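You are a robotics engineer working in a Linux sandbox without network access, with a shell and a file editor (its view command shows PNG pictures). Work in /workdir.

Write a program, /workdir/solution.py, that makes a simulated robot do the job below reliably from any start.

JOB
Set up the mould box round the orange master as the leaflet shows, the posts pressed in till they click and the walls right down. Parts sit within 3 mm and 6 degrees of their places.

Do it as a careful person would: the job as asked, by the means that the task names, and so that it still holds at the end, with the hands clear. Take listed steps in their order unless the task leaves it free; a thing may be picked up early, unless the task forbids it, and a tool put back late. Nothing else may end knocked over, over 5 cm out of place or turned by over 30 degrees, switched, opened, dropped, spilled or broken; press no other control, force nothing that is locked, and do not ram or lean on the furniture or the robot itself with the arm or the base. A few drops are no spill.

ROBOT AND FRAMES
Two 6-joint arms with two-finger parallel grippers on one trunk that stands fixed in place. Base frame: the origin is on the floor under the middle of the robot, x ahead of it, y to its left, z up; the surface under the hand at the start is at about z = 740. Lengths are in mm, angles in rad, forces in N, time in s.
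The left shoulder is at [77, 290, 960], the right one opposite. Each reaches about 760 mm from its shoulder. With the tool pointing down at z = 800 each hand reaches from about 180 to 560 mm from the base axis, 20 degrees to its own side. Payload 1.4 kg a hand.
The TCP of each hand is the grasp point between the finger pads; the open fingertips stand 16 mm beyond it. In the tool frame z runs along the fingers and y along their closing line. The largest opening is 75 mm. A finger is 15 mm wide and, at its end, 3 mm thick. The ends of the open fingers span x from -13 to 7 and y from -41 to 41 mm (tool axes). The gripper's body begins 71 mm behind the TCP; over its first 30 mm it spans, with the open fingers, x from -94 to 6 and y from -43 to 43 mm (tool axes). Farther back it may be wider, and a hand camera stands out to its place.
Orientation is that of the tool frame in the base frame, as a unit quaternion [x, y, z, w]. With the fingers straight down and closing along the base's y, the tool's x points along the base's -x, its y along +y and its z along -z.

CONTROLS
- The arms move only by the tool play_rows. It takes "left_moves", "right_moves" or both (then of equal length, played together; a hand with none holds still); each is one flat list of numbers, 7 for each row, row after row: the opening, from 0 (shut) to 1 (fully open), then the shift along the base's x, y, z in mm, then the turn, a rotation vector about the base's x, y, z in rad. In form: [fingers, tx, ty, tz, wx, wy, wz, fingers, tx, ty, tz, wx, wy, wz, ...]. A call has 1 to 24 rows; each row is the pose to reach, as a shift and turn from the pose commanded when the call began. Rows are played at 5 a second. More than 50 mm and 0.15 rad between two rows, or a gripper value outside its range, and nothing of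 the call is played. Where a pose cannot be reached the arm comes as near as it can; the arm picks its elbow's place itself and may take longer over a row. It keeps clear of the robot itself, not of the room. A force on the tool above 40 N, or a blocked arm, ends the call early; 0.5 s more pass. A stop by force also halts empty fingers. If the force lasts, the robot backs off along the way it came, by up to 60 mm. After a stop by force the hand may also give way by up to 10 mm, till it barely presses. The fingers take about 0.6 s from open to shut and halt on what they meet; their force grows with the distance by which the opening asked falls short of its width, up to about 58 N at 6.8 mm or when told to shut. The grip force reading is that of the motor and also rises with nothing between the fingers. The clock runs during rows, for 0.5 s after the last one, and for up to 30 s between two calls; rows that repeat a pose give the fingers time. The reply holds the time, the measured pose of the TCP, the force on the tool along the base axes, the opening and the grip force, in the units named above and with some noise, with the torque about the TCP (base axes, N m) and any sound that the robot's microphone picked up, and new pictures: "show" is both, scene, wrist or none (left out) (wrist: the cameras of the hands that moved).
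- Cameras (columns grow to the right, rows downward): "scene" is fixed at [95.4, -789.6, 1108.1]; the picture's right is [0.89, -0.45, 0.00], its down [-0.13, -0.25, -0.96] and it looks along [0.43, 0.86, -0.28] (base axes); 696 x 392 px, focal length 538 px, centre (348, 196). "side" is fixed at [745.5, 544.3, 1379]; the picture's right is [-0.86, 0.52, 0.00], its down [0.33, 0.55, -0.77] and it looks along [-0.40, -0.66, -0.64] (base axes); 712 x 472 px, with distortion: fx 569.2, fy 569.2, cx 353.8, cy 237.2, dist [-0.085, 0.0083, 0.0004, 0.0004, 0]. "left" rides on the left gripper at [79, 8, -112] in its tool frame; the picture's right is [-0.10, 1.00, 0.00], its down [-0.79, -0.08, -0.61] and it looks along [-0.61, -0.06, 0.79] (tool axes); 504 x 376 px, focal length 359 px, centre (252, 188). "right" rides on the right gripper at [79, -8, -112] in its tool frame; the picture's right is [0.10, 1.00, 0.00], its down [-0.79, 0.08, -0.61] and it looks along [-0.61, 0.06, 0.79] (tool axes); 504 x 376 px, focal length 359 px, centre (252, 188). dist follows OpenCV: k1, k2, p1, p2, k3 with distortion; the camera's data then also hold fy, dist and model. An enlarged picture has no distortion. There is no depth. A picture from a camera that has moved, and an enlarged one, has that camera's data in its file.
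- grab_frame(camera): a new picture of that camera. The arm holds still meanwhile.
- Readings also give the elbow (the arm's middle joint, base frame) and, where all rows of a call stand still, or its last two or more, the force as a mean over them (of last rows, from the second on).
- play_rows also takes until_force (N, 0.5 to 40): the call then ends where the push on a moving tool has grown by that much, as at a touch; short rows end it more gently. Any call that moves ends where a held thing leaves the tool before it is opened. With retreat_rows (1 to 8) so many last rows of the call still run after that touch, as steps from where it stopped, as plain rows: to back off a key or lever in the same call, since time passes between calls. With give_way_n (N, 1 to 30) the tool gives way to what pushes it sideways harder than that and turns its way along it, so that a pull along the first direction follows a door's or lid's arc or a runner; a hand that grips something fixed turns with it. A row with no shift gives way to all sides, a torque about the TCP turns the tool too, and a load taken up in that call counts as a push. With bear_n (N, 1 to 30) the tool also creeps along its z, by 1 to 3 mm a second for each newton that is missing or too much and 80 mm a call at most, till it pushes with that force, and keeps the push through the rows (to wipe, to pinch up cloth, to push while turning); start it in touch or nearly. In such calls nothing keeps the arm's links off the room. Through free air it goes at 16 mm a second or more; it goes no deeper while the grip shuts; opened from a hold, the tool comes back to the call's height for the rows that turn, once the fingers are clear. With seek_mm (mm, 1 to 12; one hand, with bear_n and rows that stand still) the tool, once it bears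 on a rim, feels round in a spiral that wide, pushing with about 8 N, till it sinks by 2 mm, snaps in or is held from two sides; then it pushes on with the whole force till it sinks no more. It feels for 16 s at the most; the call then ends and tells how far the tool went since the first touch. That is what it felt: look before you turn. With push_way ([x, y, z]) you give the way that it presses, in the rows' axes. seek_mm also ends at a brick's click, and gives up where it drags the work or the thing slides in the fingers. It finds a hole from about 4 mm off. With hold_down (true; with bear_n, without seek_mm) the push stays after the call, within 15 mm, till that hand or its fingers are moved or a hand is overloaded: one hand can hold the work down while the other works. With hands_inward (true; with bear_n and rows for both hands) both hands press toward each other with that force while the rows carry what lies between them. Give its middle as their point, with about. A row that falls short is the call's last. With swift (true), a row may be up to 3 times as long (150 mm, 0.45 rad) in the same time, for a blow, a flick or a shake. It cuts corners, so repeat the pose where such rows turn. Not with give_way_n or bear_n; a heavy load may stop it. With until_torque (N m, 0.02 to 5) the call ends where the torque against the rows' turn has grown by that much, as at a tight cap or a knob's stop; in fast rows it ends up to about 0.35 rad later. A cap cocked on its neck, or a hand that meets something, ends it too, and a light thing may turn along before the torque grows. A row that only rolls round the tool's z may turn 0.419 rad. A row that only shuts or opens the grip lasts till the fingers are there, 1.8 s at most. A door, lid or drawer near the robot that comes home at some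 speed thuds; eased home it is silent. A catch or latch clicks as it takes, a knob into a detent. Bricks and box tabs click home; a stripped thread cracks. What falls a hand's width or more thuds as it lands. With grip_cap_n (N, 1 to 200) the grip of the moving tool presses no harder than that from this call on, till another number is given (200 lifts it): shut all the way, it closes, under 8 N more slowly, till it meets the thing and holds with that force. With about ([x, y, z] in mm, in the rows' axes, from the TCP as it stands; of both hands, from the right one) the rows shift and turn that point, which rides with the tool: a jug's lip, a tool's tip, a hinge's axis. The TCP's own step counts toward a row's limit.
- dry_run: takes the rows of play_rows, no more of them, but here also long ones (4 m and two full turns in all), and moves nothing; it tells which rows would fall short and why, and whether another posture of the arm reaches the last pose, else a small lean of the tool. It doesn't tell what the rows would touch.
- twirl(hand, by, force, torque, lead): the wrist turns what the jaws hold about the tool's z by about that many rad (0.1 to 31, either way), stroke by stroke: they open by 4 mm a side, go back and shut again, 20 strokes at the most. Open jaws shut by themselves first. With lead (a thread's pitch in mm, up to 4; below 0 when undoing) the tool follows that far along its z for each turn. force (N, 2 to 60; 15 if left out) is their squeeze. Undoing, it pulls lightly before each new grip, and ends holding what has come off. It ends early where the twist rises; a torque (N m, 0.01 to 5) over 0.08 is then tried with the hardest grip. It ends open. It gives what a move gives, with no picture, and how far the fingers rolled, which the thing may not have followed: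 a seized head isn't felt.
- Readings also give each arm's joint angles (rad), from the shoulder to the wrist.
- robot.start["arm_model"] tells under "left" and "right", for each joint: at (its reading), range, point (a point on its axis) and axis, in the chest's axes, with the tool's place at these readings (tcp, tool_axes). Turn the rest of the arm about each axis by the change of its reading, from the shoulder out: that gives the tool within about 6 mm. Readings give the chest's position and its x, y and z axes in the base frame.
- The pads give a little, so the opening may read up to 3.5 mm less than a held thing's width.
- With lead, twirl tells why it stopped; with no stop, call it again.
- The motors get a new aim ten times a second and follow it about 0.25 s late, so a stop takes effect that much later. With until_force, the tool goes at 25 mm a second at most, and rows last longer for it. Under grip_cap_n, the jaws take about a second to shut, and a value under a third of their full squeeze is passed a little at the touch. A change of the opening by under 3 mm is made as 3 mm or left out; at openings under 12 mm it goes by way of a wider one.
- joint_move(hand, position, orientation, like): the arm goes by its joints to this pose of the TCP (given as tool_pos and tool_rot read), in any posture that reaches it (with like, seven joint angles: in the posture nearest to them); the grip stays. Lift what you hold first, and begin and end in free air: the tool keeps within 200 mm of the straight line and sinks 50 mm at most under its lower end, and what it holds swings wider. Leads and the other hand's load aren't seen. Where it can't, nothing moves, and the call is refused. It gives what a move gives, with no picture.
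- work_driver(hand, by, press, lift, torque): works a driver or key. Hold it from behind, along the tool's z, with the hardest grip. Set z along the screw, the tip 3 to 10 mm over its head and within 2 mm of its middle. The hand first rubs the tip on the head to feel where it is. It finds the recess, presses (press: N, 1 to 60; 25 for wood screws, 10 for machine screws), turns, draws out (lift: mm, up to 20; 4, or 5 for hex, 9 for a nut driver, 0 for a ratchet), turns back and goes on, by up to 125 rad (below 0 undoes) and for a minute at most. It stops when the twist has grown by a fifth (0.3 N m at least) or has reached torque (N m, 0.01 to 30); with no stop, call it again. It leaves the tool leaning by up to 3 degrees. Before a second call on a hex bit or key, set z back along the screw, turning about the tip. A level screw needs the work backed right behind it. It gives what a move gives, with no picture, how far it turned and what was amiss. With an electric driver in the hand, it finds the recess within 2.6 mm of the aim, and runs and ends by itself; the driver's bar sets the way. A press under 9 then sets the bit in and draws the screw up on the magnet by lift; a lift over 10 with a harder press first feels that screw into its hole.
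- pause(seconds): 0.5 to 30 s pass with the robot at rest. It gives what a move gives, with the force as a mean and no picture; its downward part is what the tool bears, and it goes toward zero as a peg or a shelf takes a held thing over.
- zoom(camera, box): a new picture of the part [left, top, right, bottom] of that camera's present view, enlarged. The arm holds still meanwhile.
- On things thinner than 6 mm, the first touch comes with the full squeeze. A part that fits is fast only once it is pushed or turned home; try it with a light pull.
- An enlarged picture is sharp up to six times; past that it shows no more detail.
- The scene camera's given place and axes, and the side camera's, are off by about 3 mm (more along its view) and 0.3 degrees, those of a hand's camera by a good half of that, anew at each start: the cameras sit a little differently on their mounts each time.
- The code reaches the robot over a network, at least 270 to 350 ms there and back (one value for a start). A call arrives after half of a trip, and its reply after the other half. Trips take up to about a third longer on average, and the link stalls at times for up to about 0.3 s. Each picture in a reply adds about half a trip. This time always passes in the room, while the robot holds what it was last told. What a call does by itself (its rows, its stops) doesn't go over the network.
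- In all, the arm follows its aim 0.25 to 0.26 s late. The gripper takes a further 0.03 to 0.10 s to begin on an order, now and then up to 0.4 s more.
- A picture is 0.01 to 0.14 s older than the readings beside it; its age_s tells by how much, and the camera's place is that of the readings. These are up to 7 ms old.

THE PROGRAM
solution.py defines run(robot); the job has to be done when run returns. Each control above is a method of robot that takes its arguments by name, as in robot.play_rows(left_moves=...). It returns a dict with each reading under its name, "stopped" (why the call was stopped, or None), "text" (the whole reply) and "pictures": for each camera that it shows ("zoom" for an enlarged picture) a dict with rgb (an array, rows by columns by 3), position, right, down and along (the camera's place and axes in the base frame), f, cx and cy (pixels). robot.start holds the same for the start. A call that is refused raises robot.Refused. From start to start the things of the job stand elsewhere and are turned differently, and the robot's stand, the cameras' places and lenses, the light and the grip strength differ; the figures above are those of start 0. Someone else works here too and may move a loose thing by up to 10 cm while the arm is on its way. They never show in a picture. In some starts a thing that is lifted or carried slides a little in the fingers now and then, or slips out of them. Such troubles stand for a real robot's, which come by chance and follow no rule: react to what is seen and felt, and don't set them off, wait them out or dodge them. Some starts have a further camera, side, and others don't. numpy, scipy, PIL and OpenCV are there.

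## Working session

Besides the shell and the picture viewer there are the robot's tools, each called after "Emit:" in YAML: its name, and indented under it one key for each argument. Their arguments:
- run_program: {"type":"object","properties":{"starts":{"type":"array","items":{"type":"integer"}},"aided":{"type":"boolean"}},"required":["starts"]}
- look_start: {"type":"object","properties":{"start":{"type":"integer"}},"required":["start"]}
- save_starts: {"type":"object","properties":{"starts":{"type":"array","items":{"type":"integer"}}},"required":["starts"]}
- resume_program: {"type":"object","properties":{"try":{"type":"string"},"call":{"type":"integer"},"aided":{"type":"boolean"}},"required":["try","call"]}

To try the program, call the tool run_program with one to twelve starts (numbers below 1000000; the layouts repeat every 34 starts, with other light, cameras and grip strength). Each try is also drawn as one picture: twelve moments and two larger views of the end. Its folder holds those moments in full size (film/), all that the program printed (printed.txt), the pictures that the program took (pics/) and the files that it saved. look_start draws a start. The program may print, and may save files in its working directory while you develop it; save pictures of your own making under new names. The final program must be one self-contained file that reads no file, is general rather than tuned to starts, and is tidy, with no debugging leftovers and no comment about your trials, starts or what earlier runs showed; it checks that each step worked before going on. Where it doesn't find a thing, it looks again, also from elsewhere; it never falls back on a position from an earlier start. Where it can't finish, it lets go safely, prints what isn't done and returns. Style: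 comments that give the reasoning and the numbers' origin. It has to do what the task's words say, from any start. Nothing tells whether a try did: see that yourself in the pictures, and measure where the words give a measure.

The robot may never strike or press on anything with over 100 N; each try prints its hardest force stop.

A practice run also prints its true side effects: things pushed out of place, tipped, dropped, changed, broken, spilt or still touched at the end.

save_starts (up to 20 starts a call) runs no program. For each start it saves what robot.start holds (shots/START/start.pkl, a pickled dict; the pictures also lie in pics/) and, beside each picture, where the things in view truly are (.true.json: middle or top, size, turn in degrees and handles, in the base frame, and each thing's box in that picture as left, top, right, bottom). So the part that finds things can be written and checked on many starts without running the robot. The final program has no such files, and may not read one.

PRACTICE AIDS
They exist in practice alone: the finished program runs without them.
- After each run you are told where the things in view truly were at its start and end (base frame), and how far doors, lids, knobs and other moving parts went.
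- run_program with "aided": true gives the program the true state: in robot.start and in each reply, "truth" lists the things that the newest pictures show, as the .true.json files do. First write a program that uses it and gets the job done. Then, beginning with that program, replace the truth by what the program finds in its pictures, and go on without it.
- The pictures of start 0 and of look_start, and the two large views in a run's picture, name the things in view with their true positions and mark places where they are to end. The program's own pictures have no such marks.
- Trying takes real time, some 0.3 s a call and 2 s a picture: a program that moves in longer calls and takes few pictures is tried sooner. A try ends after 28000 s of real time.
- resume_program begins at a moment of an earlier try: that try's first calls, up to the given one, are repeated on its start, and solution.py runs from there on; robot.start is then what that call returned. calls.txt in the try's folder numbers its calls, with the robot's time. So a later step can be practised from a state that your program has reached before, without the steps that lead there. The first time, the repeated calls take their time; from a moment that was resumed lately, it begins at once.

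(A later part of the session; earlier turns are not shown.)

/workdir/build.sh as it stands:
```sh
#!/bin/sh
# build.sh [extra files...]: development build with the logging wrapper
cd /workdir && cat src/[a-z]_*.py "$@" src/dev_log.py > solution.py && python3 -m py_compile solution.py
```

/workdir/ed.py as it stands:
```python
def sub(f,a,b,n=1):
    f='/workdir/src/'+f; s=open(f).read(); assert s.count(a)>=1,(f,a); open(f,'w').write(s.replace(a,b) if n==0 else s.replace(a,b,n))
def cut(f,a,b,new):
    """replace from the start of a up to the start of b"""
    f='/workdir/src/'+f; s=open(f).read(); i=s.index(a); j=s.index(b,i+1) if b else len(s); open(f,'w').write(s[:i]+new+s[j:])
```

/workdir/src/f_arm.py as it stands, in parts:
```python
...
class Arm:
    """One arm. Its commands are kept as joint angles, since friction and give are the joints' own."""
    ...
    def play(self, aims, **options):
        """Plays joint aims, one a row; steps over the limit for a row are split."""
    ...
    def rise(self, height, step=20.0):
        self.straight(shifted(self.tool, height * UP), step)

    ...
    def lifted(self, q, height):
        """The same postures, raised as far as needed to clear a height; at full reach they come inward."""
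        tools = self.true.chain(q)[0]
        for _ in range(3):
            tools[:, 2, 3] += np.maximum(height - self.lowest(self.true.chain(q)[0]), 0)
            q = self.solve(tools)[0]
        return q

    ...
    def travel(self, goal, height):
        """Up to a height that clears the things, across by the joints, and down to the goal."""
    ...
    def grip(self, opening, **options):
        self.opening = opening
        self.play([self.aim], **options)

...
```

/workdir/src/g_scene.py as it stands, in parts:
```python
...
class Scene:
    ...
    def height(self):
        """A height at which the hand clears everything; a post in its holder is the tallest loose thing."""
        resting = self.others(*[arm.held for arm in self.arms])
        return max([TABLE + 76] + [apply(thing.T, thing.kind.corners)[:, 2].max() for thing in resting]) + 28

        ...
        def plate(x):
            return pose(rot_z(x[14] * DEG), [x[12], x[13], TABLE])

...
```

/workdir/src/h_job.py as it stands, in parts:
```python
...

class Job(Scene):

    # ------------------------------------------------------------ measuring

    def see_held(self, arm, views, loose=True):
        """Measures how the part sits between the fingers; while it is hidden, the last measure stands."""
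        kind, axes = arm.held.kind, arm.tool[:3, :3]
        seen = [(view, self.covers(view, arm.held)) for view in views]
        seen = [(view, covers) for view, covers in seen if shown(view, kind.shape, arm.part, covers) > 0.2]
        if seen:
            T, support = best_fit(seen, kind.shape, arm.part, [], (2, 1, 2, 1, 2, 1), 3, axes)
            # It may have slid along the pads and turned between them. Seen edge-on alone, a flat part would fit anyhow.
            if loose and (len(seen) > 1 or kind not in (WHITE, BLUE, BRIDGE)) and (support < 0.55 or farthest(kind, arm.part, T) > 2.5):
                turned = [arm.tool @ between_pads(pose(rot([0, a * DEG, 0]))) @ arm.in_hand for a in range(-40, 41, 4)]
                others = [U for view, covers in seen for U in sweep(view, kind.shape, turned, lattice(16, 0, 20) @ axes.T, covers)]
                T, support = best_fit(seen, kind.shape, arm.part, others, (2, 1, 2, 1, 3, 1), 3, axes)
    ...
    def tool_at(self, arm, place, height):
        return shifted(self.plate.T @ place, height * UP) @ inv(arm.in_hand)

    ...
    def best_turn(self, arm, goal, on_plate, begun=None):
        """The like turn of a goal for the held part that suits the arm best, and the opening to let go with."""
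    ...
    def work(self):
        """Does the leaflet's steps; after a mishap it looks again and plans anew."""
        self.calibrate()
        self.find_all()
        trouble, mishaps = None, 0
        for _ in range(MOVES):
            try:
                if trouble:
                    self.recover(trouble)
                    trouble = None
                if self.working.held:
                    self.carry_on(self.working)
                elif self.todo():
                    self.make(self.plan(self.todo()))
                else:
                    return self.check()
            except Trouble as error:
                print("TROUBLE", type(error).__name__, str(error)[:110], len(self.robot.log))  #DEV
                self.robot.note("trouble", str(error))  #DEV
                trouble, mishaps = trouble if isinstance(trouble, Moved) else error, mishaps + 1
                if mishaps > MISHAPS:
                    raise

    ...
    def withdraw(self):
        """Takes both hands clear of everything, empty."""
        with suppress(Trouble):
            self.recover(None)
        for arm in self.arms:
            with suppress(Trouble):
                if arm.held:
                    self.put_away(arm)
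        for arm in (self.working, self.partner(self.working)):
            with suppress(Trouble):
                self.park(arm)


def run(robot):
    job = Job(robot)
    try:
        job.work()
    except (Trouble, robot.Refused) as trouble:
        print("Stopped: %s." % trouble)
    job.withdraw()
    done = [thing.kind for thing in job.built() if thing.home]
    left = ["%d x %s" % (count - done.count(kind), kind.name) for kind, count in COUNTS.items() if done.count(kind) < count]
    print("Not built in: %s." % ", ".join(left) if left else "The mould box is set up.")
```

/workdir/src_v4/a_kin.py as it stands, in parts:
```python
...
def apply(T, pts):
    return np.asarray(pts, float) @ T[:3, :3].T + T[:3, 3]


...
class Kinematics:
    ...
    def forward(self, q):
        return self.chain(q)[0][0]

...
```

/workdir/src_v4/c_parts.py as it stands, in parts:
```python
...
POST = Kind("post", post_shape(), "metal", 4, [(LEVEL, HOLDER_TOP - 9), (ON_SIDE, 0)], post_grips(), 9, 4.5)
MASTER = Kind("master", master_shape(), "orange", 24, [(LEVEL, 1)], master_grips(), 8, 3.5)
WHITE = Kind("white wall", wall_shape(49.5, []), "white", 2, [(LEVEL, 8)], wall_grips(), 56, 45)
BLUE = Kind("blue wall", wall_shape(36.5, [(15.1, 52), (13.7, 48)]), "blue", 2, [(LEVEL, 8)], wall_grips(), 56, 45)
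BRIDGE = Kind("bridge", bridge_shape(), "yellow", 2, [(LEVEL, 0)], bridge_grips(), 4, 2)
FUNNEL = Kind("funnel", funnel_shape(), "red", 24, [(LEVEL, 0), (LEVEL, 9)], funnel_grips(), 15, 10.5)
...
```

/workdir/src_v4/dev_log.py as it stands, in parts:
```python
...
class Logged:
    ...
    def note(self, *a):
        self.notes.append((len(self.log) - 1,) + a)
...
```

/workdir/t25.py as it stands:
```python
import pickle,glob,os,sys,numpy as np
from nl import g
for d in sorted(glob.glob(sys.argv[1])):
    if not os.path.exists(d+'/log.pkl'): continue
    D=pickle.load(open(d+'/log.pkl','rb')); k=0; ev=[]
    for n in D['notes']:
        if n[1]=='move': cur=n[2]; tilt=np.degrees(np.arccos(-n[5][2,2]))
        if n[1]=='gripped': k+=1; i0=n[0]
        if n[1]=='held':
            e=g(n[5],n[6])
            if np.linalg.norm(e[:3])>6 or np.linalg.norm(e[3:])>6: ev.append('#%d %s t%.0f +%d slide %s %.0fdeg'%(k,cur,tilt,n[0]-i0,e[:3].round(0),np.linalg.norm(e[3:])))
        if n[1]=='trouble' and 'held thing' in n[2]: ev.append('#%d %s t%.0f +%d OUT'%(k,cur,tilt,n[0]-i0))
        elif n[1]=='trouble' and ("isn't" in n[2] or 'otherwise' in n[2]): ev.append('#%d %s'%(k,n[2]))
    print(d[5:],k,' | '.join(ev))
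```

```bash
cd /workdir && export OMP_NUM_THREADS=1 OPENBLAS_NUM_THREADS=1 && sed -i "s/'held thing' in n\[2\]/('held thing' in n[2] or 'slipped' in n[2])/" t25.py; python3 t25.py 'runs/01[4-8]*' | cut -c1-260
```

```text
014_start69 16 #16 funnel t36 +9 slide [-2. -1.  7.] 4deg
014_start70 13 #7 the master isn't under the hand | #7 the master isn't where it was | #12 blue wall t37 +15 slide [ 9. -0. -8.] 15deg | #13 bridge t42 +9 slide [-5. -0. -6.] 15deg | #13 bridge t42 +17 slide [-0. -0. -8.] 24deg | #13 bridge t42 +25 slide [ 0. 
014_start71 12 #12 blue wall t24 +10 slide [ 14.  -1. -18.] 24deg
014_start72 10 #6 the master isn't under the hand | #6 the master isn't where it was | #9 white wall t36 +3 slide [ 8.  0. -1.] 7deg | #9 white wall t36 +6 slide [5. 0. 6.] 7deg | #10 blue wall t24 +6 slide [11.  0.  9.] 30deg
014_start75 14 #5 the post isn't where it was | #5 the post lies otherwise than it did | #5 the post lies otherwise than it did
014_start76 2 #2 post t48 +6 slide [12. -1. 12.] 17deg | #2 the post isn't under the hand | #2 the post isn't under the hand | #2 the post isn't under the hand | #2 the post isn't under the hand
014_start78 6 #5 post t90 +3 OUT | #6 the post isn't under the hand | #6 the post isn't under the hand | #6 the post isn't under the hand
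014_start79 12 #3 the post lies otherwise than it did | #5 the post lies otherwise than it did | #12 the blue wall isn't under the hand | #12 the blue wall isn't under the hand
015_start69 16 #13 blue wall t12 +17 slide [-7. -0.  6.] 3deg
015_start70 13 #11 blue wall t38 +19 slide [-4.  0.  6.] 8deg
015_start75 15 
015_start76 14 #2 post t42 +1 OUT | #4 post t0 +5 slide [-1. -1. 20.] 3deg | #7 post t90 +3 OUT | #13 blue wall t12 +21 slide [-12.  -0.  10.] 5deg | #14 blue wall t26 +19 slide [ 3.  0. -7.] 24deg | #14 blue wall t26 +24 slide [12.  0. -7.] 3deg
016_start80 11 
016_start81 8 #8 the plate isn't where it was | #8 the base plate isn't seen
016_start82 17 #16 funnel t10 +2 OUT
016_start83 16 #6 post t90 +1 OUT
016_start84 17 
016_start85 16 #14 bridge t50 +4 slide [-9. -0. 24.] 8deg | #14 the bridge lies otherwise than it did
016_start86 13 
016_start87 14 
016_start88 17 #3 post t64 +2 OUT | #5 post t54 +2 OUT | #13 white wall t24 +5 slide [-2.  1.  6.] 0deg
016_start89 14 #13 bridge t42 +6 slide [ 5.  0. -4.] 2deg
016_start90 13 
016_start91 15 
017_start70 17 #17 bridge t15 +5 slide [-5.  0.  4.] 1deg
017_start76 16 #6 post t48 +9 slide [-21.  -1.   8.] 5deg | #6 post t48 +10 OUT
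017_start80 13 
017_start81 13 #13 blue wall t48 +2 OUT
017_start82 15 
017_start88 14 #10 white wall t24 +5 slide [-2.  1.  6.] 0deg
017_start89 14 
017_start92 9 #2 the post isn't under the hand | #4 the post isn't where it was | #9 the white wall isn't under the hand | #9 the white wall lies otherwise than it did | #9 the white wall lies otherwise than it did | #9 the white wall lies otherwise than it di
017_start93 12 #3 post t0 +6 slide [ 1. -0. 20.] 2deg
017_start94 10 #7 the post isn't under the hand | #7 the post isn't where it was | #10 master t20 +7 OUT
017_start95 15 
017_start96 12 
018_start64 15 #1 the post isn't under the hand | #1 the post isn't where it was | #13 bridge t50 +4 slide [ 1. -0. 18.] 11deg
018_start66 13 #8 the blue wall lies otherwise than it did | #8 the blue wall lies otherwise than it did | #11 bridge t50 +4 slide [ 0.  0. 19.] 11deg
018_start67 21 
018_start70 13 
018_start81 19 #9 the master isn't under the hand | #9 the master isn't where it was
018_start82 15 
018_start84 20 #16 blue wall t12 +4 slide [ 21.  -0. -20.] 36deg | #17 blue wall t12 +4 slide [-1.  1. -9.] 20deg | #18 blue wall t12 +4 slide [3. 1. 6.] 29deg | #20 the blue wall isn't under the hand | #20 the blue wall isn't under the hand | #20 the blue wal
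018_start92 14 
018_start94 16 #4 the post isn't under the hand | #4 the post isn't where it was
018_start96 13 
```

```bash
cd /workdir && export OMP_NUM_THREADS=1 OPENBLAS_NUM_THREADS=1 && cat > /tmp/e3.py <<'EOF'
import sys; sys.path.insert(0,'/workdir')
from ed import *
sub('h_job.py','''            except Trouble as error:
                print("TROUBLE", type(error).__name__, str(error)[:110], len(self.robot.log))  #DEV
''','''            except self.mishaps as error:
                print("TROUBLE", type(error).__name__, str(error)[:70], len(self.robot.log))  #DEV
                if not isinstance(error, Trouble): traceback.print_exc(limit=-3, file=sys.stdout)  #DEV
''')
sub('h_job.py','''class Job(Scene):

''','''class Job(Scene):

    def __init__(self, robot):
        super().__init__(robot)
        # A refused call, or a fit that breaks down on a poor picture, is a mishap like any other.
        self.mishaps = Trouble, robot.Refused, ValueError, cv2.error

''')
sub('h_job.py','with suppress(Trouble):','with suppress(*self.mishaps):',0)
sub('h_job.py','except (Trouble, robot.Refused) as trouble:','except job.mishaps as trouble:')
EOF
python3 /tmp/e3.py; python3 -c "
import numpy as np; print(issubclass(np.linalg.LinAlgError,ValueError), np.__version__)"
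cat > exp10.py <<'EOF'
WALL_LIMIT = 3600
MISHAPS = 10
# Drill: lets parts go on purpose, to practise finding and taking them again.
_make, _rise, _watch, _build = Job.make, Arm.rise, Job.watch, Job.build_in
DRILL = {}
def _plan(job):
    if not DRILL:
        rng = DRILL["rng"] = np.random.default_rng(int(abs(job.robot.start["left_tool_pos"][0] * 1000 + job.robot.start["right_tool_pos"][1] * 77)) + globals().get("SEED", 0))
        kinds = [[MASTER, POST][int(rng.random() < 0.3)], [WHITE, BLUE][rng.integers(2)], [BRIDGE, FUNNEL][rng.integers(2)]]
        DRILL["todo"] = {k: rng.choice(["lift", "way", "over"], p=[0.5, 0.35, 0.15]) for k in kinds}
def _drop(arm, how):
    print("DRILL", arm.held.kind.name, how, apply(arm.part, arm.held.kind.middle).round(), len(arm.robot.log))
    arm.robot.note("drill", arm.held.kind.name, how)
    del DRILL["todo"][arm.held.kind]
    arm.grip(min(arm.width + 8, 75))
    arm.robot.pause(seconds=0.5)
    arm.grip(0.0)
    arm.play([arm.aim] * 2)
def make(self, move):
    _plan(self); _make(self, move)
def build_in(self, arm, place):
    how, rng = DRILL["todo"].get(arm.held.kind), DRILL["rng"]
    if how == "lift":
        arm.rise(rng.uniform(2, 45)); _drop(arm, how)
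    elif how == "way":
        turn, _ = self.best_turn(arm, self.plate.T @ place, True)
        q = arm.solve(self.tool_at(arm, place @ turn, 60))[0][0]
        self.travel(arm, arm.true.forward(arm.lifted(arm.q + rng.uniform(0.05, 0.6) * (q - arm.q), self.height()))); _drop(arm, how)
    _build(self, arm, place)
def watch(self, arm, place):
    _watch(self, arm, place)
    if DRILL["todo"].get(arm.held.kind) == "over":
        _drop(arm, "over")
Job.make, Job.build_in, Job.watch = make, build_in, watch
EOF
./build.sh exp10.py
```

```text
True 2.3.5
```

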